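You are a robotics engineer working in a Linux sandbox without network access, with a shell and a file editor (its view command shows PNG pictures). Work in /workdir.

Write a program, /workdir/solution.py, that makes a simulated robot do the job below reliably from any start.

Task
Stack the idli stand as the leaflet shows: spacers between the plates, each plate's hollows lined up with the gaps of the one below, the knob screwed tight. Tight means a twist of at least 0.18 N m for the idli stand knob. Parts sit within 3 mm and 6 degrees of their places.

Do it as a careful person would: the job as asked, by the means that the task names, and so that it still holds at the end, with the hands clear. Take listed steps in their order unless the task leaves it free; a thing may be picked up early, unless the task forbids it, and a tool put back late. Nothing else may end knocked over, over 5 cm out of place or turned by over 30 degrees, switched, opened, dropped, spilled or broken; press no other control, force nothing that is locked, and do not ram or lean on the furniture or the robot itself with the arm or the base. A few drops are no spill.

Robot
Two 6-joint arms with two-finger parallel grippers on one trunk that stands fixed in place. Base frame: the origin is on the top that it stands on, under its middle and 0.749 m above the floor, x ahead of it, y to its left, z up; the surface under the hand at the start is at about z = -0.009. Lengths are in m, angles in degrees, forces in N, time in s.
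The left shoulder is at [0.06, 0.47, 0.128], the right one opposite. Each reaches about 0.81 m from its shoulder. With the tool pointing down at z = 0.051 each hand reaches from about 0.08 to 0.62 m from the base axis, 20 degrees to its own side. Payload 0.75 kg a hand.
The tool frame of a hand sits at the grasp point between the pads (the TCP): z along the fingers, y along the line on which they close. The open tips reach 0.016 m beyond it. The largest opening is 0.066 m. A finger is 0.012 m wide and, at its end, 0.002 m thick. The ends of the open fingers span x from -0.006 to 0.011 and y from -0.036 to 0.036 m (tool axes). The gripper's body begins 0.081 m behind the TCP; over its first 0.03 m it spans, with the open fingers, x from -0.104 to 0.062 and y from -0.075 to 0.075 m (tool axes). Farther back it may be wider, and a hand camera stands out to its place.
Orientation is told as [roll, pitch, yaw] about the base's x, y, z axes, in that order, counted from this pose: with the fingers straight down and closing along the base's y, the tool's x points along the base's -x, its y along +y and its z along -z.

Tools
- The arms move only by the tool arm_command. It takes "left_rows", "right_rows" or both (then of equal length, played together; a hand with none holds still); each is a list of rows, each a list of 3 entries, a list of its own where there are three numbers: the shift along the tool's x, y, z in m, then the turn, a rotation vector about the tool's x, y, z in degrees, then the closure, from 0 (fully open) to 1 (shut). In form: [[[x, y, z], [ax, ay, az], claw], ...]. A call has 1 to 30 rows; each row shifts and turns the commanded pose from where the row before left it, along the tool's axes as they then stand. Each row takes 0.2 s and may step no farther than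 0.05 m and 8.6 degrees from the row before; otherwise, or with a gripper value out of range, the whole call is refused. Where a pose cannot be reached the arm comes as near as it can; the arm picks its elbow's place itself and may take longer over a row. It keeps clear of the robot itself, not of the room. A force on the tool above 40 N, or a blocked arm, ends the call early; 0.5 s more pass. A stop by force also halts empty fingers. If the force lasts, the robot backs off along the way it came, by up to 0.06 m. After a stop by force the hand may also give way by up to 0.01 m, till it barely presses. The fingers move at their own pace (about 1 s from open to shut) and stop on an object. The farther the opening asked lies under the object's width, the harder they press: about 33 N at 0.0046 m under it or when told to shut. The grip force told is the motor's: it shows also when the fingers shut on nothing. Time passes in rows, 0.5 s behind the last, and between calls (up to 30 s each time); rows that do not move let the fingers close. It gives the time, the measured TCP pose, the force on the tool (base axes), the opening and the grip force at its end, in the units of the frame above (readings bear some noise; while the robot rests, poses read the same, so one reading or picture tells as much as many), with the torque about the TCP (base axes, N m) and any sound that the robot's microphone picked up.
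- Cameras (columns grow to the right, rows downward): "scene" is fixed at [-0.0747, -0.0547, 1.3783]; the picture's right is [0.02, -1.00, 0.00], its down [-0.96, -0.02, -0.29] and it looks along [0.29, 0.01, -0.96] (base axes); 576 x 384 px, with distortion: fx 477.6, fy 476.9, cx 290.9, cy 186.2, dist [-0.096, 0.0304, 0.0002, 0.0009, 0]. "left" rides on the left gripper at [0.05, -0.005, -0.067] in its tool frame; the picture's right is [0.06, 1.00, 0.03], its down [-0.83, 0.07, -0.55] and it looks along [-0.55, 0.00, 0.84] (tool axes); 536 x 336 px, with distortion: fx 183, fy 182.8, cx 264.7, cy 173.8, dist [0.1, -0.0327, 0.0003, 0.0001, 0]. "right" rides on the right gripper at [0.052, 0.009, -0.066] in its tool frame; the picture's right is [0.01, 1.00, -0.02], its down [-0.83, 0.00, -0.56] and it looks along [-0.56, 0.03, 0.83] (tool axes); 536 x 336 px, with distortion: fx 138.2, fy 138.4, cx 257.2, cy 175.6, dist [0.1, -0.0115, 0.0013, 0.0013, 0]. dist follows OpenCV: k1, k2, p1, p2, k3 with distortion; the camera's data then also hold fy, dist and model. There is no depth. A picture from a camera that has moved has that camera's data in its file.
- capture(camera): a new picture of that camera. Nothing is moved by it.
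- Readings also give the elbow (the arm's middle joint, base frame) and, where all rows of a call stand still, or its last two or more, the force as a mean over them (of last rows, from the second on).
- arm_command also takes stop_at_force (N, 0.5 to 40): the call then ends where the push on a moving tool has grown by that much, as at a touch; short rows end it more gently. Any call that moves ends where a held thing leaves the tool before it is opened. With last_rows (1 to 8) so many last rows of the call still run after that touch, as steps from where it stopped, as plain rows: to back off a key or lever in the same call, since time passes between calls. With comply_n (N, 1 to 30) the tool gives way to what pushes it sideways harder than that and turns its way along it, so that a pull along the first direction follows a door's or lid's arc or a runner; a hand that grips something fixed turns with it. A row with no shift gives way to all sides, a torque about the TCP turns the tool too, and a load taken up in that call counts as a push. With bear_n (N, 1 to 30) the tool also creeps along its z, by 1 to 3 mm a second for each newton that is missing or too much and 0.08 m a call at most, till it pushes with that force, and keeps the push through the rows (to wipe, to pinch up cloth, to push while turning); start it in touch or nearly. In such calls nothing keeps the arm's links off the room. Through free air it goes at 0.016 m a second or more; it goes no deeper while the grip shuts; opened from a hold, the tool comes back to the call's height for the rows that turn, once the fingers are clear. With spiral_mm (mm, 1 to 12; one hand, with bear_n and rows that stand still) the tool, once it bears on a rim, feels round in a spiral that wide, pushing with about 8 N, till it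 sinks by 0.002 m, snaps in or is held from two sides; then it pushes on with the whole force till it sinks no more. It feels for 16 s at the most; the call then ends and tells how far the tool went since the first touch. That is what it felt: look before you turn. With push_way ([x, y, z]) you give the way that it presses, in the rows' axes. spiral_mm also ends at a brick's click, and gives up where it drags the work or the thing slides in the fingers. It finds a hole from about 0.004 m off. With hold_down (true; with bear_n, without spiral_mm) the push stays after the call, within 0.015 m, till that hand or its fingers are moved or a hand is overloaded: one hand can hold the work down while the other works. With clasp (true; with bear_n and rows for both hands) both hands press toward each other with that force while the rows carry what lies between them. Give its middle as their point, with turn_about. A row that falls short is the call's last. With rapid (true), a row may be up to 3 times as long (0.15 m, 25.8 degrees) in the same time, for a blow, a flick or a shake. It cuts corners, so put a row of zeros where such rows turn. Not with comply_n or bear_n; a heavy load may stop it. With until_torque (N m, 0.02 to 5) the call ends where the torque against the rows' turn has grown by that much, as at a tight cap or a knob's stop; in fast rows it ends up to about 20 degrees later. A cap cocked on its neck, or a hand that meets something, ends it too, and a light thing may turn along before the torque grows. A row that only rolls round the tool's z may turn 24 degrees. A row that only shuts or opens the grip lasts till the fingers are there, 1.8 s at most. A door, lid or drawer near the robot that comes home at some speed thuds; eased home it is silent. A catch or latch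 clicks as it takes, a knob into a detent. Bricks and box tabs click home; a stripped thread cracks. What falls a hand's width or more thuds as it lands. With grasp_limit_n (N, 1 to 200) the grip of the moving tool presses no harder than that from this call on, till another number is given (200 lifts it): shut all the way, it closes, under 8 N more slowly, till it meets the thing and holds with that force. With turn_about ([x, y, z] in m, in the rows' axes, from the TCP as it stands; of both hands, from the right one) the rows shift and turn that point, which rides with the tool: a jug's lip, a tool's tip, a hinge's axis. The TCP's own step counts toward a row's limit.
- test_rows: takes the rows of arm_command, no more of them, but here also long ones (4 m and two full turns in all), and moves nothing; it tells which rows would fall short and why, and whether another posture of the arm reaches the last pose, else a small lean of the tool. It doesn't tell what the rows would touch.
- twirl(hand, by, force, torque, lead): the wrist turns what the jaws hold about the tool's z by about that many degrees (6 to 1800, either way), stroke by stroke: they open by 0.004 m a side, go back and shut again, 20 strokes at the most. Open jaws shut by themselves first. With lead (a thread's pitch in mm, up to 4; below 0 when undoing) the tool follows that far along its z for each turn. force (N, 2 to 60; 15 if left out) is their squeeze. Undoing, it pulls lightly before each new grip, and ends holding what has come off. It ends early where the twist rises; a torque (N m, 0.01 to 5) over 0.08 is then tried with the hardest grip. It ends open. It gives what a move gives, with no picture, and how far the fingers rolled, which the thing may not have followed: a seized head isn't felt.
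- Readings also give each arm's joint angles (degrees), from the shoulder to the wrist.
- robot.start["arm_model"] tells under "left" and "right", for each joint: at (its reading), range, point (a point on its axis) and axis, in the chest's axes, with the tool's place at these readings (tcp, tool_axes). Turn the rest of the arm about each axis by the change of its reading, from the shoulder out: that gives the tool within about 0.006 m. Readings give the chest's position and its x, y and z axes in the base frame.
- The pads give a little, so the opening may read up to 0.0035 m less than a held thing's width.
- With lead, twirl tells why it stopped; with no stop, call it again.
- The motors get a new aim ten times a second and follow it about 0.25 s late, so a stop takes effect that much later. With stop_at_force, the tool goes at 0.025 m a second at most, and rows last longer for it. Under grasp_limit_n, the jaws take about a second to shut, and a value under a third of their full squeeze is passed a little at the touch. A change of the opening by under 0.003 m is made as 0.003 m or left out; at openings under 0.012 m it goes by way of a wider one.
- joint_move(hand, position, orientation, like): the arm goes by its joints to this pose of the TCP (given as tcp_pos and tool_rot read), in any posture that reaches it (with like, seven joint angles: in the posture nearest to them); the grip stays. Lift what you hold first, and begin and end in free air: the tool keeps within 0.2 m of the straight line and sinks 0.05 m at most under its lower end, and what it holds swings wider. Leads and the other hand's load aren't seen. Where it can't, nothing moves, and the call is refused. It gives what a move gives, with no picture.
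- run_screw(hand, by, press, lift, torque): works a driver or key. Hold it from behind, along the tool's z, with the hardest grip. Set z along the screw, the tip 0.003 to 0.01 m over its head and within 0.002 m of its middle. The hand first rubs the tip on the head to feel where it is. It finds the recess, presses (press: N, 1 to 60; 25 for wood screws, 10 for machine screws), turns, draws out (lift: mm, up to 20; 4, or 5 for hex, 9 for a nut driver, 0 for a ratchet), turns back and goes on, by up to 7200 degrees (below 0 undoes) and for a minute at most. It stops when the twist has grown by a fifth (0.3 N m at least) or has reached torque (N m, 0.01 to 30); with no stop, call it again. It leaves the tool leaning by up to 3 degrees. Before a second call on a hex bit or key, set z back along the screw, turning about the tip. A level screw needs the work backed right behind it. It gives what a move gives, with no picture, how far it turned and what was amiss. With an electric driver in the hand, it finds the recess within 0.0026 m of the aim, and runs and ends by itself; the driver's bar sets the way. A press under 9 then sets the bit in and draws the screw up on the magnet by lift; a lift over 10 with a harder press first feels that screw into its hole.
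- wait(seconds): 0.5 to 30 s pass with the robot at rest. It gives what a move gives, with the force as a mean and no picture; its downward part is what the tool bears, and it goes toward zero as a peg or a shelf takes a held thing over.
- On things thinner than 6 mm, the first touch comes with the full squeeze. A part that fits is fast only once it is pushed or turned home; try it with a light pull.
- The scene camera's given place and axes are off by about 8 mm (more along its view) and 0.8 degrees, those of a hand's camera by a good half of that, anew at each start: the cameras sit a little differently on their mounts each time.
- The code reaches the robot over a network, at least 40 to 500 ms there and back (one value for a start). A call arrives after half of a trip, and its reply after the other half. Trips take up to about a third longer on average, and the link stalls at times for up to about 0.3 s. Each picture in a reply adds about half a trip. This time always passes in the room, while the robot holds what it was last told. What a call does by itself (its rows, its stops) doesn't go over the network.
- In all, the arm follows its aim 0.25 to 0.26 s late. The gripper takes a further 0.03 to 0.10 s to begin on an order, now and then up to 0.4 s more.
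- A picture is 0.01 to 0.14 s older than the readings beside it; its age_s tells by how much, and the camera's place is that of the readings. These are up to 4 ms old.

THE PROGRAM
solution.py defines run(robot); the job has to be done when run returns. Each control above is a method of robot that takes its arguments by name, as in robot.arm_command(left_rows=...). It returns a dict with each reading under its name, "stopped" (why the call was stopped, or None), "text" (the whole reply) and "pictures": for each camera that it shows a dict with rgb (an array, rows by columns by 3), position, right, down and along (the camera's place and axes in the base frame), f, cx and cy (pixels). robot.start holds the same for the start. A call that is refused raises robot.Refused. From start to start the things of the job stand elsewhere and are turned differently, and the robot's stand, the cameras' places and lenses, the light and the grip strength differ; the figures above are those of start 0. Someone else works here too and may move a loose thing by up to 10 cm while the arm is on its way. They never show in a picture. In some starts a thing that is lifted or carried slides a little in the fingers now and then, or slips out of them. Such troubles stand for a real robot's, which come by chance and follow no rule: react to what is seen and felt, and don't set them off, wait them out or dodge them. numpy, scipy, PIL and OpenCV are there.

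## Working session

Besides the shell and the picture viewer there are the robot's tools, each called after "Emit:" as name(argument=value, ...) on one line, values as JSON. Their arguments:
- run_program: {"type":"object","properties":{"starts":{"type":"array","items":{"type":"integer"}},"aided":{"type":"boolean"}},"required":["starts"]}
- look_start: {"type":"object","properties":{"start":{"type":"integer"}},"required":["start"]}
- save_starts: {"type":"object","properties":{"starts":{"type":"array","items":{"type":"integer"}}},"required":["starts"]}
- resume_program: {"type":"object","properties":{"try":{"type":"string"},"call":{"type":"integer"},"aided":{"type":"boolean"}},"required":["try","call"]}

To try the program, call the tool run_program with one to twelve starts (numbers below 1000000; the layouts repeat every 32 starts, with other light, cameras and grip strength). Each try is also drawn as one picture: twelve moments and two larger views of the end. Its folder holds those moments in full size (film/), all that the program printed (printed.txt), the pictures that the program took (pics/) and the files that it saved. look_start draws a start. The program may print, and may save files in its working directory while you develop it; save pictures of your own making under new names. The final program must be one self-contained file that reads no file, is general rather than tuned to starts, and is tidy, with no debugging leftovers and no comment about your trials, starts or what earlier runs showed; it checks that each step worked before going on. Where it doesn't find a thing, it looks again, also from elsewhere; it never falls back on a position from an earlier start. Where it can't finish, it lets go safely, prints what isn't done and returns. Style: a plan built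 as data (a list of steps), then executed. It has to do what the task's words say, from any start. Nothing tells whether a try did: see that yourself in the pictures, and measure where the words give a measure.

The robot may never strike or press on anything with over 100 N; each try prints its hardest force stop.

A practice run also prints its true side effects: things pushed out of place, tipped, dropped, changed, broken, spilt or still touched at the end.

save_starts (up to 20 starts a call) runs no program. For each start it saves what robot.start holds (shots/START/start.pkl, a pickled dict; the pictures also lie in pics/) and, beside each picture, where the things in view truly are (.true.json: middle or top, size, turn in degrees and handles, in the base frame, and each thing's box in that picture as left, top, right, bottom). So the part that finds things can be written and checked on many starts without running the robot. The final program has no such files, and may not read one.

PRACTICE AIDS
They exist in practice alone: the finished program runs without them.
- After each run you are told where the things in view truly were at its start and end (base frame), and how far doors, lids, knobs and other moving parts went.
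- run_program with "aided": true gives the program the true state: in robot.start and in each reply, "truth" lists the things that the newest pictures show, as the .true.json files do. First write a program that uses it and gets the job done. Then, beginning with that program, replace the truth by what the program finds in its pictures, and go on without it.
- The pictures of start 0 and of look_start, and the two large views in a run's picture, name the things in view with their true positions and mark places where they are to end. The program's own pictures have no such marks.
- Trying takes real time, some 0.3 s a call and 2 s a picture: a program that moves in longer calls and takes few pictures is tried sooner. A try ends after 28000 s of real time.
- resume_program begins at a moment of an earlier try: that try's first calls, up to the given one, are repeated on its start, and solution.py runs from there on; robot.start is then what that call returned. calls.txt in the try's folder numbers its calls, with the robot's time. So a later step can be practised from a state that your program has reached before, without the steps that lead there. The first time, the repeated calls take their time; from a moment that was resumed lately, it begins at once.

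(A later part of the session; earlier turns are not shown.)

View /workdir/v/m.png

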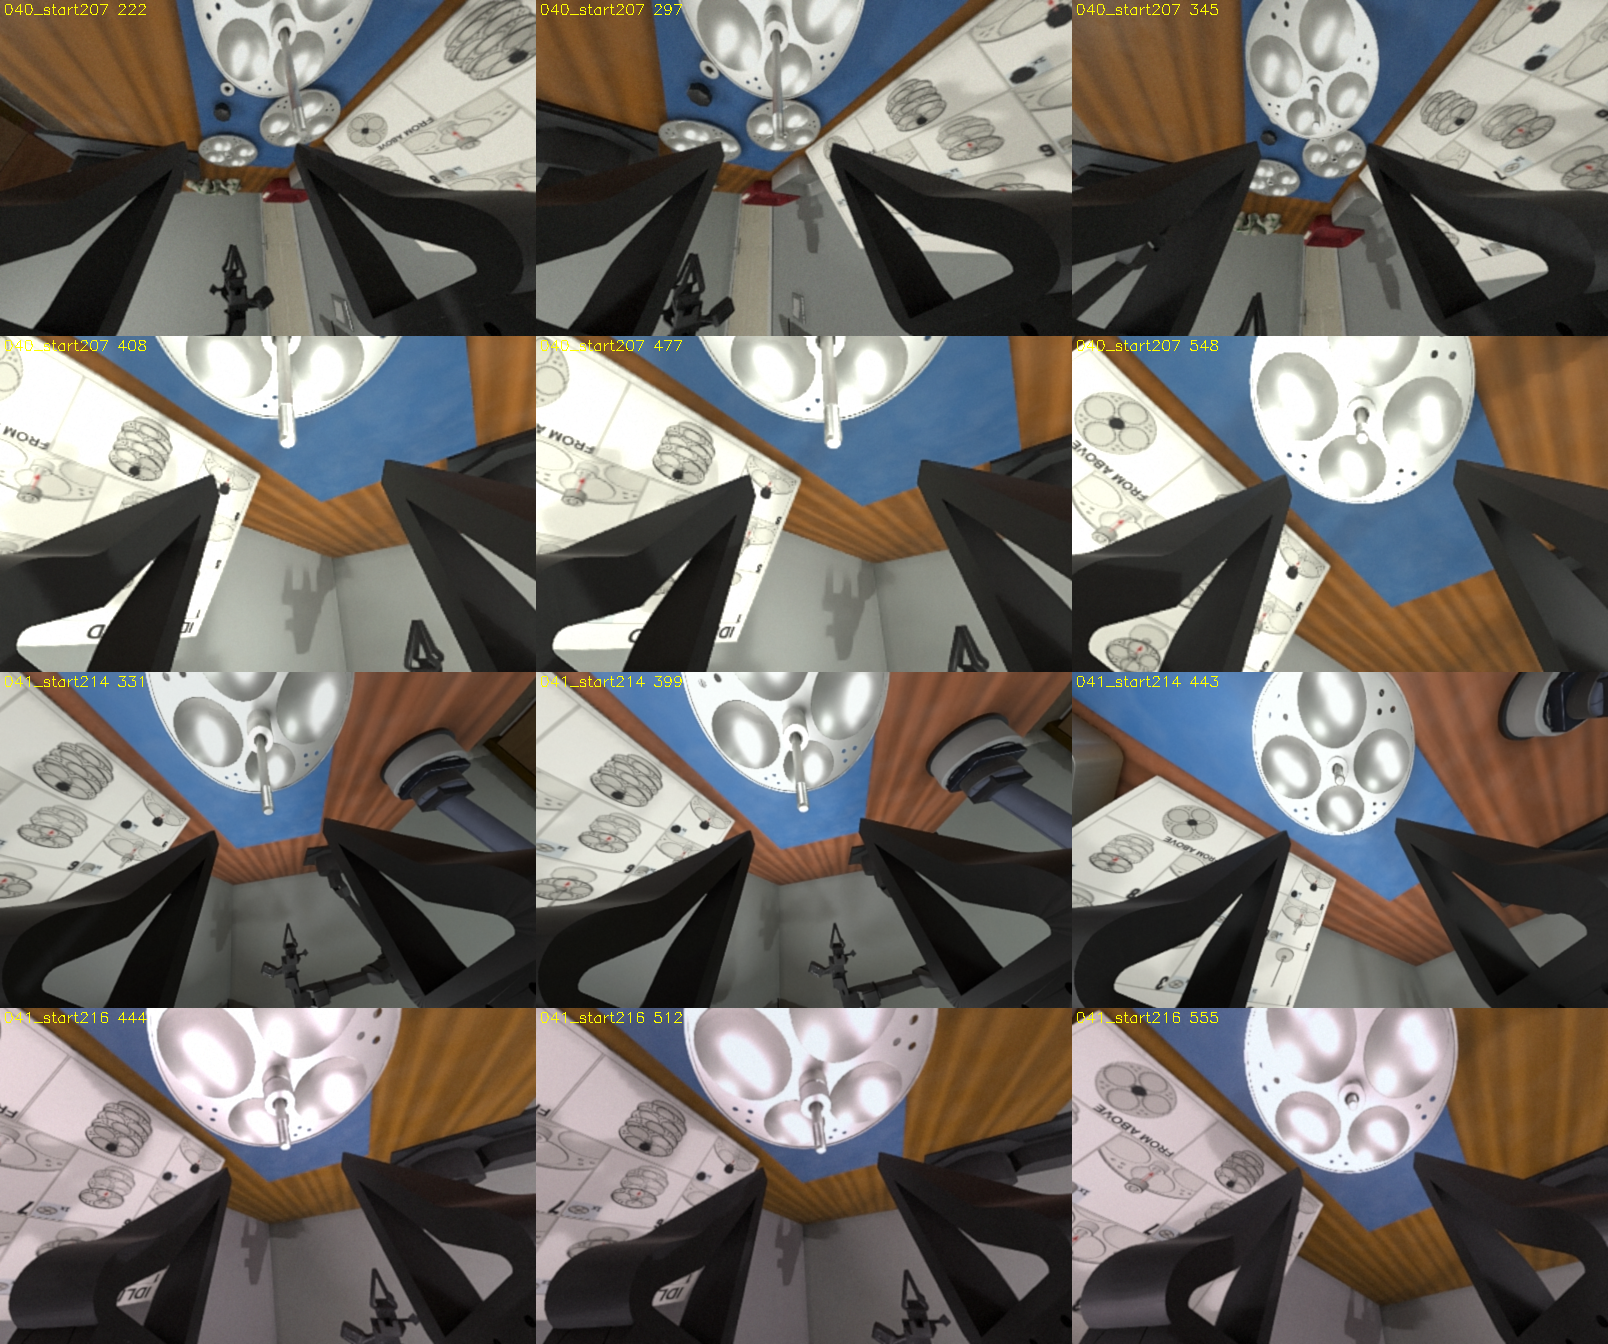

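```bash
cd /workdir && cmp solution.py runs/041_start217/solution.py && cmp solution.py runs/040_start206/solution.py && echo same && cp -r src old/src_041 && sed -n 1,420p solution.py
```

```text
same
"""Stack the idli stand: plates and spacers onto the rod, then the knob, screwed tight.

Each hand first calibrates its camera on its own fingers and its joints on the plates.
Parts are then taken by a leaning hand, so that the rod can pass beside the gripper's
body, and are led all the way down the rod. Every step is checked by sight or by touch;
after one that went wrong the parts are looked for anew, and fallen ones are set upright.
"""
import copy
import itertools
from dataclasses import dataclass, replace
from functools import cached_property, partial

import cv2
import numpy as np
from scipy import ndimage
from scipy.optimize import approx_fprime, least_squares

# Shapes of the parts at scale 1 (m). The scale itself is measured in each run.
PLATE_R, PLATE_H, SHEET_H, RIM_H = 0.0811, 0.0243, 0.0129, 0.0148
HOLLOW_R, HOLLOW_OUT, HOLLOW_H = 0.03, 0.0473, 0.0131
HUB_R, SPACER_R, SPACER_H = 0.0107, 0.0109, 0.0132
BORE_R, MOUTH_R, MOUTH_DEPTH = 0.00425, 0.0053, 0.0015
KNOB_R, KNOB_H, KNOB_DOME_H, KNOB_HEAD_H, BOSS_R = 0.015, 0.025, 0.0022, 0.0169, 0.0102
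KNOB_LEAD_IN, PITCH = 0.006, 0.00115
FOOT_R, FOOT_EDGE_H, SEAT_H = 0.0573, 0.009, 0.029
ROD_R, ROD_H, THREAD_R, THREAD_H = 0.0034, 0.179, 0.0039, 0.022

# The gripper (m): its opening, the fingertips' place along the tool's z, and that of the pads' middle.
FULL_OPENING, TIP, PAD_X, PAD_Z = 0.066, 0.016, 0.003, 0.011

JOINT_STIFFNESS = 265, 227  # of shoulder and elbow (N m per rad)

TRAVEL = 0.25  # height over the board (m) at which a hand and its load clear the rod
LET_GO = 0.002  # height over its seat (m) at which a part is let go
TOUCH = 6.5  # downward push (N) that the joints' friction alone does not explain
PRESS, TWIST = 18, 0.24  # push that keeps the stand from spinning (N), twist given to the knob (N m)

UP = np.array([0.0, 0.0, 1.0])
DEG, MM = np.pi / 180, 0.001
LEAN = 30 * DEG  # of a hand that brings a part to the rod
DRAG = 1.5 * DEG  # how far tightening the knob turns the plates along


class Trouble(Exception):
    """A step did not work out."""


# ---------------------------------------------------------------- geometry

def rot(vector):
    return cv2.Rodrigues(np.asarray(vector, float))[0]


def rotvec(matrix):
    v = np.array([matrix[2, 1] - matrix[1, 2], matrix[0, 2] - matrix[2, 0], matrix[1, 0] - matrix[0, 1]]) / 2
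    sine = np.linalg.norm(v)
    return v * np.arctan2(sine, (np.trace(matrix) - 1) / 2) / max(sine, 1e-12)


def rot_y(a):
    c, s = np.cos(a), np.sin(a)
    return np.array([[c, 0, s], [0, 1, 0], [-s, 0, c]])


def rot_z(a):
    c, s = np.cos(a), np.sin(a)
    return np.array([[c, -s, 0], [s, c, 0], [0, 0, 1]])


def wrap(a, period=2 * np.pi):
    return (a + period / 2) % period - period / 2


def unit(v):
    return v / np.maximum(np.linalg.norm(v, axis=-1, keepdims=True), 1e-12)


def gap(a, b):
    """Level distance between two places."""
    return float(np.hypot(a[0] - b[0], a[1] - b[1]))


def ring(n, radius=1.0, height=0.0):
    a = np.arange(n) * 2 * np.pi / n
    return np.c_[radius * np.cos(a), radius * np.sin(a), np.full(n, height)]


@dataclass
class Pose:
    p: np.ndarray
    R: np.ndarray

    def __matmul__(self, other):
        return Pose(self.p + self.R @ other.p, self.R @ other.R)

    def __call__(self, points):
        return np.asarray(points) @ self.R.T + self.p

    def inverse(self):
        return Pose(-self.R.T @ self.p, self.R.T)

    def shifted(self, by):
        return Pose(self.p + by, self.R)

    def nudged(self, x):
        """Shifted by x[:3] and turned about its own origin by x[3:6]."""
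        return Pose(self.p + x[:3], rot(x[3:6]) @ self.R)

    @property
    def yaw(self):
        return np.arctan2(self.R[1, 0] - self.R[0, 1], self.R[0, 0] + self.R[1, 1])

    @property
    def tilt(self):
        return np.arccos(np.clip(self.R[2, 2], -1, 1))


def upright(xy, z, yaw=0.0):
    return Pose(np.array([xy[0], xy[1], z]), rot_z(yaw))


def tool_pose(xy, z, heading, lean):
    """Fingers down, then swung by `lean` toward the direction `heading`."""
    return Pose(np.array([xy[0], xy[1], z]), rot_z(heading) @ rot_y(np.pi - lean))


def soften(residuals, width):
    """Residuals whose squares grow only slowly beyond `width`."""
    return np.sign(residuals) * width * np.sqrt(np.log1p((residuals / width) ** 2))


def solve(residuals, start, spread, mean=0.0):
    """Least squares under a Gaussian prior; gives the values and their covariance."""
    def errors(z):
        return np.r_[residuals(mean + (z - 1) * spread), z - 1]

    result = least_squares(errors, (start - mean) / spread + 1, lambda z: approx_fprime(z, errors, 1e-5),
                           method='lm', xtol=1e-5, ftol=1e-5)
    covariance = np.linalg.inv(result.jac.T @ result.jac) * np.outer(spread, spread)
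    return mean + (result.x - 1) * spread, covariance


class Chain:
    """Kinematics of one arm: waist, shoulder, elbow and a roll-pitch-roll wrist."""

    def __init__(self, model, chest):
        shoulder, elbow, wrist = np.array(model['point'])[[1, 3, 5]]
        self.shoulder = shoulder + chest
        self.upper = np.linalg.norm(elbow - shoulder)
        self.fore = np.linalg.norm(wrist - elbow)
        self.hand = np.linalg.norm(model['tcp'] - wrist)
        outward = np.cross(model['axis'][1], UP)
        self.crook = np.arctan2((elbow - shoulder) @ outward, (elbow - shoulder)[2]) - model['at'][1] * DEG
        self.low, self.high = np.array(model['range'])[[0, 1, 3, 4, 5, 6]].T * DEG

    def links(self, q):
        """The elbow's and the wrist's frames and the tool's pose."""
        waist = rot_z(q[0])
        elbow = Pose(self.shoulder + self.upper * (waist @ rot_y(q[1] + self.crook))[:, 2],
                     waist @ rot_y(q[1] + q[2]))
        wrist = Pose(elbow.p + self.fore * elbow.R[:, 2], elbow.R @ rot_z(q[3]))
        R = wrist.R @ rot_y(q[4]) @ rot_z(q[5])
        return elbow, wrist, Pose(wrist.p + self.hand * R[:, 2], R)

    def forward(self, q):
        return self.links(q)[2]

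    def inverse(self, pose):
        """Joints for a pose; beyond reach the elbow comes out straight."""
        w = pose.p - self.hand * pose.R[:, 2] - self.shoulder
        bend = np.arccos(np.clip((w @ w - self.upper ** 2 - self.fore ** 2) / (2 * self.upper * self.fore), -1, 1))
        rise = np.arctan2(self.fore * np.sin(bend), self.upper + self.fore * np.cos(bend))
        q = [np.arctan2(w[1], w[0]), np.arctan2(np.hypot(w[0], w[1]), w[2]) - rise - self.crook, bend + self.crook]
        M = (rot_z(q[0]) @ rot_y(q[1] + q[2])).T @ pose.R
        return np.array(q + [np.arctan2(M[1, 2], M[0, 2]), np.arccos(np.clip(M[2, 2], -1, 1)),
                             np.arctan2(M[2, 1], -M[2, 0])])

    def ease(self, q):
        """Angle left to the joints' ends, to a straight elbow and to a straight wrist."""
        return min((q - self.low).min(), (self.high - q).min(), q[2] - self.crook - 20 * DEG, q[4] - 12 * DEG)

    def levers(self, q):
        """Lever arms of the hand's weight about the six joints."""
        elbow, wrist, tool = self.links(q)
        mass = tool([-0.024, 0.0, -0.09])
        joints = ((self.shoulder, elbow.R[:, 1]), (elbow.p, elbow.R[:, 1]),
                  (wrist.p, wrist.R[:, 2]), (wrist.p, wrist.R[:, 1]))
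        return np.array([0] + [a[1] * (mass[0] - p[0]) - a[0] * (mass[1] - p[1]) for p, a in joints] + [0])


# ---------------------------------------------------------------- pictures

# One finger in tool axes, counted from its pad: the outline that the hand camera
# sees near the tip, and corners that enclose all of it.
FINGER_OUTLINE = np.array([[12.6, 18.0, -20], [5.1, 3.3, 16], [5.1, 0.5, 16], [-4.7, 0.5, 16], [-24.2, 5.8, -40]]) * MM
FINGER_HULL = np.array([[x * side, y, z] for side in (-1, 1) for x, y, z in (
    (5.5, 0, 16), (5.5, 3.5, 16), (18, 3, -20), (15, 18, -20),
    (31, 6, -56), (31, 30, -56), (24, 6, -85), (24, 30, -85))]) * MM


def both_fingers(points, opening):
    return [(points + [PAD_X, opening / 2, 0]) * [1, side, 1] for side in (-1, 1)]


def sample(image, uv, outside=None):
    mode = dict(mode='nearest') if outside is None else dict(mode='constant', cval=outside)
    return ndimage.map_coordinates(image, [uv[..., 1], uv[..., 0]], order=1, **mode)


def camera_pose(picture):
    u, _, vt = np.linalg.svd(np.array([picture['right'], picture['down'], picture['along']], float).T)
    return Pose(np.array(picture['position'], float), u @ vt)


@dataclass
class Edges:
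    """Edge points found in a picture for some of a model's points."""
    index: np.ndarray
    uv: np.ndarray
    normal: np.ndarray

    def only(self, wanted):
        keep = wanted[self.index]
        return Edges(self.index[keep], self.uv[keep], self.normal[keep])

    def misses(self, uv):
        return ((uv[self.index] - self.uv) * self.normal).sum(1)


class View:
    """A hand camera's picture with the joints at which it was taken."""

    def __init__(self, picture, model, opening):
        self.model, self.opening = model, opening
        self.rgb = np.asarray(picture['rgb'], np.float32)
        self.focal = np.array([picture['f'], picture.get('fy', picture['f'])])
        self.centre = np.array([picture['cx'], picture['cy']])
        self.dist = np.array(picture.get('dist', np.zeros(5)), float)
        r = np.linspace(0, 3, 61)
        self.widest = r[np.argmax(r * self.bulge(r * r))] - 0.05
        self.q = model.chain.inverse(camera_pose(picture) @ model.told_mount.inverse())
        self.place()

    grey = cached_property(lambda self: self.rgb[..., :2].mean(2))
    bright = cached_property(lambda self: self.rgb.max(2))
    steel = cached_property(lambda self: self.rgb.min(2))
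    blue = property(lambda self: (self.rgb[..., 2] - self.rgb[..., 0]) / (self.rgb[..., 2] + self.rgb[..., 0] + 20))
    shine = property(lambda self: np.log(self.steel + 15) / 2 - 0.7 * self.tint)
    black = property(lambda self: -0.6 * np.log(self.bright + 15) - 0.85 * self.tint)

    @cached_property
    def tint(self):
        """How coloured each pixel is, from 0 for steel and black to 1 for the board and the table."""
        cast = np.median(self.blue[self.steel >= np.percentile(self.steel, 94)])
        return np.minimum(np.abs(self.blue - np.clip(cast, -0.13, 0.13)) / 0.3, 1)

    @cached_property
    def grain(self):
        """Edges as complex numbers of twice their normal's angle, and of size 1 where they are clear."""
        down, right = np.gradient(blur(np.log(self.rgb + 30), 0.8), axis=(0, 1))
        doubled = (right + 1j * down) ** 2
        return ndimage.gaussian_filter(doubled.sum(2) / (np.abs(doubled).sum(2) + 0.0025), 1)

    def place(self):
        """Work out where the camera was, and what the fingers hide, from the calibration."""
        self.tool = self.model.tool(self.q)
        self.pose = self.tool @ self.model.mount()
        self.clear = np.pad(np.ones(np.subtract(self.grey.shape, 6), np.float32), 3)
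        for corners in both_fingers(FINGER_HULL, self.opening):
            self.hide(self.tool(corners))

    def hide(self, corners):
        """Leave out what lies behind the convex body with these corners."""
        share = np.linspace(0, 1, 12)[:, None, None, None]
        uv = self.project((share * corners[:, None] + (1 - share) * corners).reshape(-1, 3))
        hull = cv2.convexHull(uv.astype(np.int32))
        cv2.fillConvexPoly(self.clear, hull, 0)
        cv2.polylines(self.clear, [hull], True, 0, 4)

    def bulge(self, r2):
        return 1 + r2 * (self.dist[0] + r2 * (self.dist[1] + r2 * self.dist[4]))

    def pixels(self, c):
        """Pixels of points given in the camera's axes."""
        xy = c[..., :2] / np.maximum(c[..., 2], np.hypot(c[..., 0], c[..., 1]) / self.widest + 1e-9)[..., None]
        x, y = xy[..., 0], xy[..., 1]
        r2, (p1, p2) = x * x + y * y, self.dist[2:4]
        skew = np.stack([2 * p1 * x * y + p2 * (r2 + 2 * x * x), p1 * (r2 + 2 * y * y) + 2 * p2 * x * y], -1)
        return (xy * self.bulge(r2)[..., None] + skew) * self.focal + self.centre

    def project(self, points):
        return self.pixels((points - self.pose.p) @ self.pose.R)

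    def shows(self, points):
        c = (points - self.pose.p) @ self.pose.R
        ahead = c[..., 2] * self.widest > np.hypot(c[..., 0], c[..., 1])
        return ahead & (sample(self.clear, self.pixels(c), 0) > 0.9)

    def flatten(self, pose, half, step):
        """A grid on the xy plane of `pose`: its points, their pixels, and which are in sight."""
        nx, ny = np.round(np.broadcast_to(half, 2) / step).astype(int)
        points = pose(np.mgrid[-nx:nx + 1, -ny:ny + 1, 0:1][..., 0].transpose(1, 2, 0) * step)
        return points, self.project(points), self.shows(points)


def find_edges(image, uv, normal, reach, least, either_way=False):
    """Where `image` falls most steeply along each normal, within `reach` pixels."""
    steps = np.arange(-reach - 1, reach + 1.01, 0.2)
    lines = uv[:, None] + normal[:, None] * steps[:, None]
    fall = -5 * ndimage.gaussian_filter1d(sample(image, lines), 3, axis=1, order=1, mode='nearest')
    if either_way:
        fall = np.abs(fall)
    rows, best = np.arange(len(uv)), fall[:, 5:-5].argmax(1) + 5
    found = lines[rows, best]
    good = (fall[rows, best] > least) & (best > 5) & (best < len(steps) - 6)
    good &= ((found > 2) & (found < np.array(image.shape[::-1]) - 3)).all(1)
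    return Edges(rows, found, normal).only(good)


def loop_edges(image, uv, reach, least, either_way=False):
    """Edges of a patch, given by pixels round it, that is brighter than what lies beyond."""
    along = np.roll(uv, -1, 0) - np.roll(uv, 1, 0)
    return find_edges(image, uv, unit(np.c_[-along[:, 1], along[:, 0]]), reach, least, either_way)


def around(image, radius, n=8):
    """The image as seen `radius` cells away in n directions."""
    size = image.shape[::-1]
    return np.array([cv2.warpAffine(image, np.array([[1, 0, -y], [0, 1, -x]]), size, borderMode=cv2.BORDER_REPLICATE)
                     for x, y, _ in ring(n, radius)])


def blur(image, sigma):
    return cv2.GaussianBlur(image, (0, 0), sigma)


def peaks(score, least, spacing):
    """Cells where the score has a local top, best first."""
    cells = np.argwhere((score > least) & (score == ndimage.maximum_filter(score, spacing)))
    return cells[np.argsort(-score[tuple(cells.T)])]


def finger_outline(opening):
    """Points on both fingers' outlines, and a neighbour of each along the outline."""
    points, neighbours = [], []
    for side, corners in zip((1, -1), both_fingers(FINGER_OUTLINE, opening)):
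        for a, b, n in ((0, 1, 20), (2, 3, 6), (3, 4, 20)):
            share = np.linspace(0, 1, n + 2)[1:-1, None]
            points.append(corners[a] + share * (corners[b] - corners[a]))
            neighbours.append(points[-1] + 0.01 * side * (corners[b] - corners[a]))
    return np.vstack(points), np.vstack(neighbours)


def fit_mount(views, told):
    """How the camera truly sits on the hand, from the fingers' outlines in its pictures."""
    outlines = [finger_outline(view.opening) for view in views]

    def drawn(x):
        to_camera = told.nudged(x).inverse()
        for view, (points, neighbours) in zip(views, outlines):
            uv = view.pixels(to_camera(points))
            along = unit(view.pixels(to_camera(neighbours)) - uv)
            yield view, uv, np.c_[-along[:, 1], along[:, 0]]

    shifts = np.mgrid[-16:17:2, -16:17:2, -16:17:2].reshape(3, -1).T / 1000
    score = -20 * (shifts ** 2).sum(1)
    for (view, _, inward), (points, _) in zip(drawn(np.zeros(6)), outlines):
        uv = view.pixels((points - told.p - shifts[:, None]) @ told.R)
        light = np.log(np.clip(blur(view.bright, 1.2), 20, 130))
        score += np.clip(sample(light, uv - 3 * inward) - sample(light, uv + 3 * inward), -0.5, 0.5).mean(1)
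    x = np.r_[shifts[score.argmax()], 0, 0, 0]
    for reach in (6, 4, 2, 2):
        found = [find_edges(view.bright, uv, inward, reach, 5) for view, uv, inward in drawn(x)]

        def misses(x):
            return np.concatenate([edges.misses(uv) for edges, (_, uv, _) in zip(found, drawn(x))])

        x, covariance = solve(lambda x: soften(misses(x), reach / 5) / 0.8, x, [0.005] * 3 + [0.007] * 3)
    if (np.abs(misses(x)) < 0.8).sum() < 0.5 * sum(len(points) for points, _ in outlines):
        raise Trouble('the fingers do not show clearly in the hand camera')
    return x, covariance


# ---------------------------------------------------------------- plates

# A plate's frame sits in the middle of its sheet; its x and y run through the gaps.
STEAM_HOLES = np.vstack([np.array([[59.8, 0, 0], [69, 7.9, 0], [69, -7.9, 0]]) @ rot_z(k * np.pi / 2).T
                         for k in range(4)]) * MM
LIP = ring(72, PLATE_R, RIM_H - SHEET_H)


@dataclass
class PlateSighting:
    """What one picture shows of one plate."""
    view: View
    holes: np.ndarray
    hole_uv: np.ndarray
    rim: Edges
    pose: Pose = None
    support: float = 0  # the share of its holes and rim that is found

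    def misses(self, seen, scale):
        """Pixel errors of the holes and of the rim for a plate posed `seen` in the camera's axes."""
        holes = self.view.pixels(seen(STEAM_HOLES[self.holes] * scale)) - self.hole_uv
        return holes, self.rim.misses(self.view.pixels(seen(LIP * scale)))

    def residuals(self, seen, scale, width=0.5):
        holes, rim = self.misses(seen, scale)
        return np.r_[soften(holes.ravel(), width) / 0.25, soften(rim, width) / 0.8]


def dark_spots(view, pose, half, step=0.001):
    """Places on the xy plane of `pose` that look like steam holes."""
    points, uv, seen = view.flatten(pose, half, step)
    light = np.log(sample(view.grey, uv) + 15)
    fine = blur(light, 0.001 / step)
    depth = around(fine, 0.0052 / step).min(0) - fine
    bowl = blur(light, 0.003 / step) - blur(light, 0.0015 / step)
    seen = ndimage.minimum_filter(seen, int(0.006 / step), mode='constant')
    cells = peaks(bowl, 0.01, 5)
```

```bash
cd /workdir && sed -n 420,860p solution.py
```

```text
    cells = peaks(bowl, 0.01, 5)
    cells = cells[(seen & (depth > 0.09))[tuple(cells.T)]][:150]
    spots = []
    for i, j in cells:
        offset = [(a - c) / (2 * (a - 2 * b + c) - 1e-9) for a, b, c in (bowl[i - 1:i + 2, j], bowl[i, j - 1:j + 2])]
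        spots.append(points[i, j] + pose.R[:, :2] @ offset * step)
    return np.array(spots).reshape(-1, 3)


def plate_guesses(spots, pose, scale, tolerance=0.005):
    """Plate poses on the xy plane of `pose` that explain many of the spots, best first."""
    flat = pose.inverse()(spots) @ [1, 1j, 0]
    pattern = STEAM_HOLES @ [scale, 1j * scale, 0]
    apart = np.abs(flat[:, None] - flat)
    guesses = []
    for a, b in np.argwhere(np.abs(apart - abs(pattern[1] - pattern[2])) < 0.004):
        turn = (flat[a] - flat[b]) / apart[a, b] / 1j
        middle = (flat[a] + flat[b]) / 2
        if np.abs(flat - (middle + turn * (pattern[0] - pattern[1].real))).min() > 0.004:
            continue
        turns = turn * np.exp(1j * DEG * np.arange(-14, 15, 2))
        centres = middle - turns * pattern[1].real
        misses = np.abs((centres[:, None] + turns[:, None] * pattern)[..., None] - flat).min(2)
        votes = (1 / (1 + (misses / tolerance) ** 4)).sum(1)
        best = votes.argmax()
        guesses.append((votes[best], centres[best], turns[best]))
    kept = []
    for votes, centre, turn in sorted(guesses, key=lambda guess: -guess[0]):
        if votes > 3.8 and all(abs(centre - other) > 0.03 for other, _ in kept):
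            kept.append((centre, turn))
    return [pose @ upright([centre.real, centre.imag], 0, np.angle(turn)) for centre, turn in kept]


def fit_plate(view, guess, scale, slack=1.0):
    """Fit a plate near `guess`; None if the picture does not bear it out."""
    x = np.zeros(6)
    spread = [0.02, 0.02, 0.004 * slack, 0.02 * slack, 0.02 * slack, 0.2]
    to_camera = view.pose.inverse()
    per_metre = view.focal[0] / np.linalg.norm(guess.p - view.pose.p)
    for tolerance in (0.007, 0.004, 0.0025):
        pose = guess.nudged(x)
        spots = dark_spots(view, pose, 0.085)
        if len(spots) < 3:
            return None
        apart = np.linalg.norm(pose(STEAM_HOLES * scale)[:, None] - spots, axis=2)
        holes = np.flatnonzero(apart.min(1) < tolerance)
        edge = pose(LIP * scale)
        rim = loop_edges(view.steel, view.project(edge), max(2.0, tolerance * per_metre), 8).only(view.shows(edge))
        sighting = PlateSighting(view, holes, view.project(spots[apart.argmin(1)[holes]]), rim)
        width = max(0.5, tolerance * per_metre / 8)
        x, _ = solve(lambda x: sighting.residuals(to_camera @ guess.nudged(x), scale, width), x, spread)
    sighting.pose = guess.nudged(x)
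    hole_misses, rim_misses = sighting.misses(to_camera @ sighting.pose, scale)
    good_holes, good_rim = (np.linalg.norm(hole_misses, axis=1) < 1.5).sum(), (np.abs(rim_misses) < 1.2).sum()
    sighting.support = (good_holes / len(STEAM_HOLES) + good_rim / len(LIP)) / 2
    return sighting if good_holes >= 4 and good_rim >= 12 and sighting.support > 0.33 else None


def find_plates(view, plane, half, scale, slack=1.0):
    """All plates that lie about on the xy plane of `plane`, within `half` of its origin."""
    found = []
    for guess in plate_guesses(dark_spots(view, plane, half), plane, scale)[:6]:
        if all(gap(guess.p, other.pose.p) > 0.08 for other in found):
            sighting = fit_plate(view, guess, scale, slack)
            if sighting:
                found.append(sighting)
    return found


class Model:
    """Where one arm's tool and camera truly are, learnt from the plates it has seen.

    Its numbers: joint offsets (0:6), give of the joints under the hand's weight (6:12),
    tilt of the stand (12:14), the camera's mount (14:20), the board's height and the parts' scale.
    """
    SPREAD = np.array([1e-5, 0.02, 0.02, 0.04, 0.04, 0.04] + [1e-5, 0.02, 0.02, 0.05, 0.05, 1e-5] + [0.012] * 2
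                      + [0.05] * 6 + [0.01, 0.03])
    MEAN = np.array([0.0] * 9 + [-0.03, -0.03] + [0.0] * 9 + [0.008, 1.0])

    def __init__(self, chain, told_mount):
        self.chain, self.told_mount = chain, told_mount
        self.forget()

    scale = property(lambda self: self.x[21])

    def forget(self):
        self.x = self.MEAN.copy()
        self.set_mount(np.zeros(6), np.eye(6) * 0.006 ** 2)
        self.tracks = []
        self.to_work = upright((0, 0), 0.0)

    def set_mount(self, mount, covariance):
        self.x[14:20] = self.finger_mount = mount
        self.finger_weight = np.linalg.inv(np.linalg.cholesky(covariance + np.diag([0.0003] * 3 + [0.001] * 3) ** 2))

    def stand(self, x):
        R = rot([x[12], x[13], 0.0])
        return self.to_work @ Pose(self.chain.shoulder - R @ self.chain.shoulder - x[20] * UP, R)

    def mount(self, x=None):
        return self.told_mount.nudged((self.x if x is None else x)[14:20])

    def tool(self, q, x=None):
        x = self.x if x is None else x
        return self.stand(x) @ self.chain.forward(q + x[:6] + x[6:12] * self.chain.levers(q))

    def joints(self, pose):
        q = self.chain.inverse(self.stand(self.x).inverse() @ pose) - self.x[:6]
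        return q - self.x[6:12] * self.chain.levers(q)

    def learn(self, view, tolerance):
        """Take in the plates that the view shows on the board, and fit the model anew."""
        view.place()
        slack = 4 if sum(len(track['seen']) for track in self.tracks) < 3 else 2
        sightings = find_plates(view, upright(view.tool.p, SHEET_H * self.scale), 0.25, self.scale, slack)
        if not sightings:
            return
        for sighting in sightings:
            pose = sighting.pose
            for track in self.tracks:
                x, y, yaw = track['place']
                if gap(pose.p, (x, y)) < tolerance and abs(wrap(pose.yaw - yaw, np.pi / 2)) < 8 * DEG:
                    track['seen'].append((sighting, np.round((pose.yaw - yaw) / (np.pi / 2)) * np.pi / 2))
                    break
            else:
                self.tracks.append(dict(place=np.r_[pose.p[:2], pose.yaw], seen=[(sighting, 0.0)]))
        n = len(self.x)
        places = np.concatenate([track['place'] for track in self.tracks])

        def residuals(z):
            mount, to_camera = self.mount(z), {}
            out = [self.finger_weight @ (z[14:20] - self.finger_mount)]
            for track, place in zip(self.tracks, z[n:].reshape(-1, 3)):
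                for sighting, quarter in track['seen']:
                    if sighting.view not in to_camera:
                        to_camera[sighting.view] = (self.tool(sighting.view.q, z) @ mount).inverse()
                    plate = upright(place, SHEET_H * z[21], place[2] + quarter)
                    out.append(sighting.residuals(to_camera[sighting.view] @ plate, z[21], 1.0))
            return np.concatenate(out)

        spread = np.r_[self.SPREAD, np.full(len(places), 0.3)]
        z, _ = solve(residuals, np.r_[self.x, places], spread, np.r_[self.MEAN, places])
        self.x = z[:n]
        for track, place in zip(self.tracks, z[n:].reshape(-1, 3)):
            track['place'] = place


# ---------------------------------------------------------------- parts from close by

@dataclass(eq=False)
class Outline:
    """A closed line on a part, and the picture channel in which it shows as an edge."""
    points: callable
    channel: callable
    noise: float
    either_way: bool = False
    gripped: bool = False


def bore_outline(seen, scale):
    """What shows of a bore's dark inside behind its chamfered mouth."""
    eye, deep = seen.inverse().p, ring(24, BORE_R, -MOUTH_DEPTH) * scale
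    flat = deep + (eye - deep) * deep[0, 2] / (deep[0, 2] - eye[2])
    return seen(flat * np.minimum(1, MOUTH_R * scale / np.linalg.norm(flat, axis=1, keepdims=True)))


def knob_outline(seen, scale):
    """The head's upper edge on the far side; on the near side its lower edge, or the boss's if that shows."""
    eye, points = seen.inverse().p, ring(48, KNOB_R, -KNOB_DOME_H)
    toward = unit(eye * [1, 1, 0])
    near = points @ toward
    points[near > 0.003, 2] = -KNOB_HEAD_H
    boss = np.sqrt(np.maximum(BOSS_R ** 2 - KNOB_R ** 2 + near ** 2, 0))
    shows = (near > 0) & (boss > 0.002) & ((near - boss) * eye[2] < (KNOB_H - KNOB_HEAD_H) * (eye @ toward - KNOB_R))
    points[shows] += (boss - near)[shows, None] * toward + (KNOB_HEAD_H - KNOB_H) * UP
    return seen(points * scale)


def fixed(points):
    return lambda seen, scale: seen(points * scale)


BORE = Outline(bore_outline, lambda view: -60 * np.log(view.bright + 30), 0.7, gripped=True)
HUB = Outline(fixed(ring(36, HUB_R)), lambda view: view.steel, 0.5, gripped=True)
RING = Outline(fixed(ring(36, SPACER_R)), lambda view: view.steel, 0.5, gripped=True)
HEAD = Outline(knob_outline, lambda view: -0.45 * view.bright - 75 * view.tint, 1.5)
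RIM = Outline(fixed(ring(72, PLATE_R, RIM_H - PLATE_H)), lambda view: view.steel, 1.5)
HOLLOWS = [Outline(fixed(ring(36, HOLLOW_R) + middle), lambda view: view.grey, 1.5, either_way=True)
           for middle in ring(8, HOLLOW_OUT, HOLLOW_H - PLATE_H)[1::2]]


def fit_outlines(view, outlines, guess, spread, start=None):
    """The pose near `guess` in which the outlines lie on edges, and the share of each that does."""
    to_camera, scale = view.pose.inverse(), view.model.scale
    images = [outline.channel(view) for outline in outlines]
    x = np.zeros(6) if start is None else np.r_[start.p - guess.p, rotvec(start.R @ guess.R.T)]

    def drawn(x):
        return [outline.points(to_camera @ guess.nudged(x), scale) for outline in outlines]

    def misses(x):
        return [edges.misses(view.pixels(points)) / outline.noise
                for outline, edges, points in zip(outlines, found, drawn(x))]

    def in_sight(outline, points):
        return view.shows(view.pose(points)) | outline.gripped

    for reach in (4, 2.5, 1.5, 1.5):
        found = [loop_edges(image, view.pixels(points), max(1.6, reach * outline.noise), 4, outline.either_way)
                 .only(in_sight(outline, points)) for outline, image, points in zip(outlines, images, drawn(x))]
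        x, _ = solve(lambda x: soften(np.concatenate(misses(x)), reach / 2), x, spread)
    shown = [in_sight(outline, points).sum() for outline, points in zip(outlines, drawn(x))]
    return guess.nudged(x), np.array([(np.abs(m) < 1).sum() for m in misses(x)]) / np.maximum(shown, 12)


def creases(cylinders, eye):
    """Points and directions on those edges of stacked cylinders (radius, top, bottom) that show from `eye`."""
    points, directions = [], []
    for radius, top, bottom in cylinders:
        points += [ring(24, radius, top), ring(24, radius, bottom)]
        directions += [np.cross(UP, ring(24))] * 2
        for side in (-1, 1) if gap(eye, (0, 0)) > 4 * radius else ():
            angle = np.arctan2(eye[1], eye[0]) + side * np.arccos(radius / gap(eye, (0, 0)))
            points.append(radius * rot_z(angle)[:, 0] + np.linspace(top, bottom, 7)[1:-1, None] * UP)
            directions.append(np.tile(UP, (5, 1)))
    points, directions, (radii, tops, bottoms) = np.vstack(points), np.vstack(directions), cylinders.T
    rays = points[:, None] + unit(eye - points)[:, None] * np.geomspace(0.001, 0.03, 12)[:, None]
    depth = np.minimum(radii - np.linalg.norm(rays[..., :2], axis=2, keepdims=True),
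                       np.minimum(tops - rays[..., 2:], rays[..., 2:] - bottoms))
    shown = depth.max((1, 2)) < 0.0002
    return points[shown], directions[shown]


def match_shape(views, kind, top, shifts):
    """How well at best the part's edges lie on the pictures' when `top` is shifted in these ways, and that pose."""
    score = 0
    for view in views:
        points, directions = creases(np.array(kind.cylinders) * view.model.scale, top.inverse()(view.pose.p))
        uv, middle = view.project(top(points)), top(points.mean(0))
        along = unit(view.project(top(points + 1e-4 * directions)) - uv) @ [1, -1j]
        cells = np.rint(uv + (view.project(middle + shifts) - view.project(middle))[:, None]).astype(int)
        index = np.ravel_multi_index((cells[..., 1], cells[..., 0]), view.grain.shape, 'clip')
        score = score - ((view.grain * view.clear).flat[index] @ along ** 2).real / len(uv) / len(views)
    return score.max(), top.shifted(shifts[score.argmax()])


def find_fallen(views, kind, places):
    """How well a small part shows that lies, on any of its faces, on one of these places, and its pose."""
    found, middle, close = [], places.mean(0), box(*[(-0.002, 0.002, 9)] * 3)
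    for tilt, allowance in np.array(kind.rests) * [DEG, 1]:
        rest = max(radius * np.sin(tilt) - (z + kind.height / 2) * np.cos(tilt)
                   for radius, *ends in kind.cylinders for z in ends)
        for R in (rot(tilt * axis) for axis in ring(40 if np.sin(tilt) > 0.1 else 1)):
            top = Pose(middle + (rest * UP + kind.height / 2 * R[:, 2]) * views[0].model.scale, R)
            _, top = match_shape(views, kind, top, places - middle)
            score, top = match_shape(views, kind, top, close)
            found.append((score * allowance, top))
    return max(found, key=lambda match: match[0])


def find_bore(view, guess, half):
    """`guess` shifted onto the round dark patch within `half` of it that stands out most."""
    step = BORE_R / 8
    points, uv, _ = view.flatten(guess, half + BORE_R + 0.005, step)
    dark = sample(BORE.channel(view), uv)
    score = blur(dark, 3) - np.sort(around(blur(dark, 1), (BORE_R + 0.004) / step, 12), 0)[4:10].mean(0)
    score[np.linalg.norm(points - guess.p, axis=2) > half] = -np.inf
    return Pose(points[np.unravel_index(score.argmax(), score.shape)], guess.R)


def plate_turn(view, top):
    """The turn of `top` about its axis that brings the hollows' outlines onto the picture's edges."""
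    relief = blur(np.hypot(*np.gradient(blur(view.grey, 0.7))), 1.2)
    relief = relief / (relief + 4) - blur(relief / (relief + 4), 6)
    to_camera = view.pose.inverse()

    def match(turn):
        points = np.vstack([outline.points(to_camera @ top @ turn, view.model.scale) for outline in HOLLOWS])
        return (sample(relief, view.pixels(points)) * view.shows(view.pose(points))).sum()

    return max((upright((0, 0), 0, angle * DEG) for angle in range(-45, 45)), key=match)


def fit_part(view, outlines, guess, spread, start=None):
    """The pose of the middle of a part's top; None if the picture does not bear it out."""
    pose, shares = fit_outlines(view, outlines, guess, spread, start)
    if RIM in outlines:
        turn = plate_turn(view, pose)
        pose, shares = fit_outlines(view, outlines + HOLLOWS, guess @ turn, spread, pose @ turn)
    return pose if shares.mean() > 0.4 else None


@dataclass(eq=False)
class Kind:
    """A kind of part: its size, how it is gripped and how it is recognised."""
    name: str
    count: int
    radius: float
    height: float
    neck: float  # radius where the fingers take it
    depth: float  # how far under its top the pads' middle lies
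    outlines: list
    cylinders: tuple = ()  # a small part's shape: radius, top and bottom of each, counted from its top
    rests: tuple = ()  # the tilts at which it can lie (degrees), each with a factor for how faint its edges then are

    def hold(self, lean=LEAN):
        """The pose of its top in the tool's axes, when it is gripped by a hand that leans so."""
        R = tool_pose((0, 0), 0, 0, lean).R.T
        return Pose(np.array([PAD_X if lean else 0, 0, PAD_Z]) + self.depth * R[:, 2], R)

    def grasp(self, top, heading, lean=LEAN):
        return upright(top, top[2], heading) @ self.hold(lean).inverse()

    @property
    def opening(self):
        return 2 * self.neck + 0.016

    def locate(self, view, guess, half, spread):
        if BORE in self.outlines:
            start = find_bore(view, guess, half)
        else:
            _, start = match_shape([view], self, guess, box((-half, half, 51), (-half, half, 51), (0, 0, 1)))
        return fit_part(view, self.outlines, guess, spread, start)


PLATE = Kind('plate', 4, PLATE_R, PLATE_H, HUB_R, 0.0018, [BORE, HUB, RIM])
SPACER = Kind('spacer', 3, SPACER_R, SPACER_H, SPACER_R, 0.0035, [BORE, RING],
              ((SPACER_R, 0, -SPACER_H), (BORE_R, 0, -SPACER_H)), ((0, 1), (90, 1)))
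KNOB = Kind('knob', 1, KNOB_R, KNOB_H, KNOB_R, 0.008, [HEAD],
            ((KNOB_R, -KNOB_DOME_H, -KNOB_HEAD_H), (BOSS_R, 0.001 - KNOB_HEAD_H, -KNOB_H)),
            ((0, 1), (53, 0.9), (90, 1.08), (180, 1.2)))


@dataclass(eq=False)
class Part:
    kind: Kind
    top: Pose

    middle = property(lambda self: self.top(-self.kind.height / 2 * UP))
    fallen = property(lambda self: self.top.tilt > 3 * DEG or self.top.p[2] > self.kind.height + 0.008)


def find_rod(views, near, heights, half, step=0.0002):
    """Where both sides of an upright rod show as edges in all views, and how clearly they do."""
    scale = views[0].model.scale
    radii = np.where(heights > (ROD_H - THREAD_H) * scale, THREAD_R, ROD_R) * scale
    places = np.mgrid[-half:half:step, -half:half:step].reshape(2, -1).T + near
    offsets = np.arange(-2 * half, 2 * half, step)
    scores = []
    for view in views:
        rays, ahead = places - view.pose.p[:2], near - view.pose.p[:2]
        across = unit(np.array([-ahead[1], ahead[0], 0]))
        both = 1
        for side in (-1, 1):
            points = np.r_[near, 0] + (offsets[:, None] + side * radii)[..., None] * across + heights[:, None] * UP
            uv = view.project(points)
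            per_cell = np.linalg.norm(uv[-1] - uv[0], axis=1).mean() / len(uv)
            colour = np.log(np.stack([sample(channel, uv) for channel in view.rgb.transpose(2, 0, 1)], -1) + 30)
            slopes = ndimage.gaussian_filter(colour, (0.6 / per_cell, 2.5, 0), (1, 0, 0)) / per_cell
            slope = np.linalg.norm(slopes, axis=2)
            both = both * slope / (slope + 0.08) * view.shows(points)
        scores.append(np.interp(rays @ across[:2] * (ahead @ ahead) / (rays @ ahead), offsets, np.sqrt(both).mean(1)))
    best = np.sum(scores, 0).argmax()
    return places[best], np.min(scores, 0)[best]


# ---------------------------------------------------------------- the board from above

CELL = 0.002


def flat_views(views, channel, height, margin):
    """Each view's channel laid on one level grid, with how much each of its cells counts."""
    eyes = np.array([view.pose.p[:2] for view in views])
    plane = upright((eyes.min(0) + eyes.max(0)) / 2, height)
    half = np.ptp(eyes, axis=0) / 2 + 1.2 * max(view.pose.p[2] for view in views)
    for view in views:
        points, uv, seen = view.flatten(plane, half, CELL)
        seen = ndimage.distance_transform_edt(seen) * CELL > margin
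        nearness = (0.3 / np.linalg.norm(points - view.pose.p, axis=2)) ** 4
        yield points, blur(sample(channel(view), uv), 0.6), seen * nearness


def find_discs(views, channel, radius, height):
    """Scores and places of level discs that stand out in `channel`, best first."""
    total = weights = 0
    for points, light, weight in flat_views(views, channel, height, radius):
        contrast = sum(around(light, (radius - band) / CELL, 12) - around(light, (radius + band + 0.001) / CELL, 12)
                       for band in (0.002, 0.003 + radius / 10)) / 2
        total = total + weight * np.sort(np.clip(contrast, 0, 1), 0)[1:7].mean(0)
        weights = weights + weight
    score = blur(total / (weights + 0.1), 0.8)
    return [(score[i, j], points[i, j]) for i, j in peaks(score, 0.2, int(2 * radius / CELL))]


def find_board(views):
    """The blue board's turn, and how far ahead its near and far edges lie."""
    grids, blues, weights = map(np.array, zip(*flat_views(views, lambda view: view.blue, 0.0, 0.006)))
    slopes = (np.array(np.gradient(blues, axis=(1, 2))) * weights).sum(1) / (weights.sum(0) + 0.3)
    strong = np.linalg.norm(slopes, axis=0) > 0.02
    places, slopes = grids[0][strong], slopes[:, strong]

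    def profile(yaw):
        ahead = rot_z(yaw)[:, 0]
        rises, _ = np.histogram(places @ ahead, 2000, (-1, 1), weights=ahead[:2] @ slopes)
        return ndimage.gaussian_filter1d(rises, 1.5)

    yaw = max(np.arange(-45, 45, 0.2) * DEG, key=lambda yaw: np.ptp(profile(yaw)))
    return yaw, np.array([profile(yaw).argmax(), profile(yaw).argmin()]) * MM - 1


def find_parts(views):
    """Loose parts that the views show, each with a score that is higher the surer it is."""
    scale, found = views[0].model.scale, []
    for view in views:
        for seen in find_plates(view, upright(view.tool.p, SHEET_H * scale), 0.25, scale):
            if seen.pose.tilt < 3 * DEG and abs(seen.pose.p[2] - SHEET_H) < 0.006:
                found.append((1.05 + seen.support, Part(PLATE, upright(seen.pose.p, PLATE_H * scale, seen.pose.yaw))))
    for kind, channel in ((SPACER, lambda view: view.shine), (KNOB, lambda view: view.black)):
        for score, place in find_discs(views, channel, kind.radius * scale, min(kind.height, 0.018) * scale):
            found.append((score, Part(kind, upright(place, kind.height * scale))))
    return found


def find_leaning_plates(views, rod):
    """Plates, with their scores, that lie on other parts or lean against the stand."""
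    scale, found = views[0].model.scale, []
    slopes = [(Pose(np.r_[rod, PLATE_R * np.sin(tilt)] + 0.11 * out, rot(tilt * np.cross(UP, out))), 0.11)
              for tilt in np.array([22, 36, 50, 64]) * DEG for out in ring(12)]
    for view in views:
        for plane, half in slopes + [(upright(view.tool.p, z), 0.25) for z in (0.005, 0.02, 0.035)]:
            for seen in find_plates(view, plane, half, scale, 10):
                if seen.support > 0.45:
                    top = seen.pose @ upright((0, 0), (PLATE_H - SHEET_H) * scale)
                    found.append((1 + seen.support, Part(PLATE, top)))
    return found


# ---------------------------------------------------------------- arms

def box(*sides):
```

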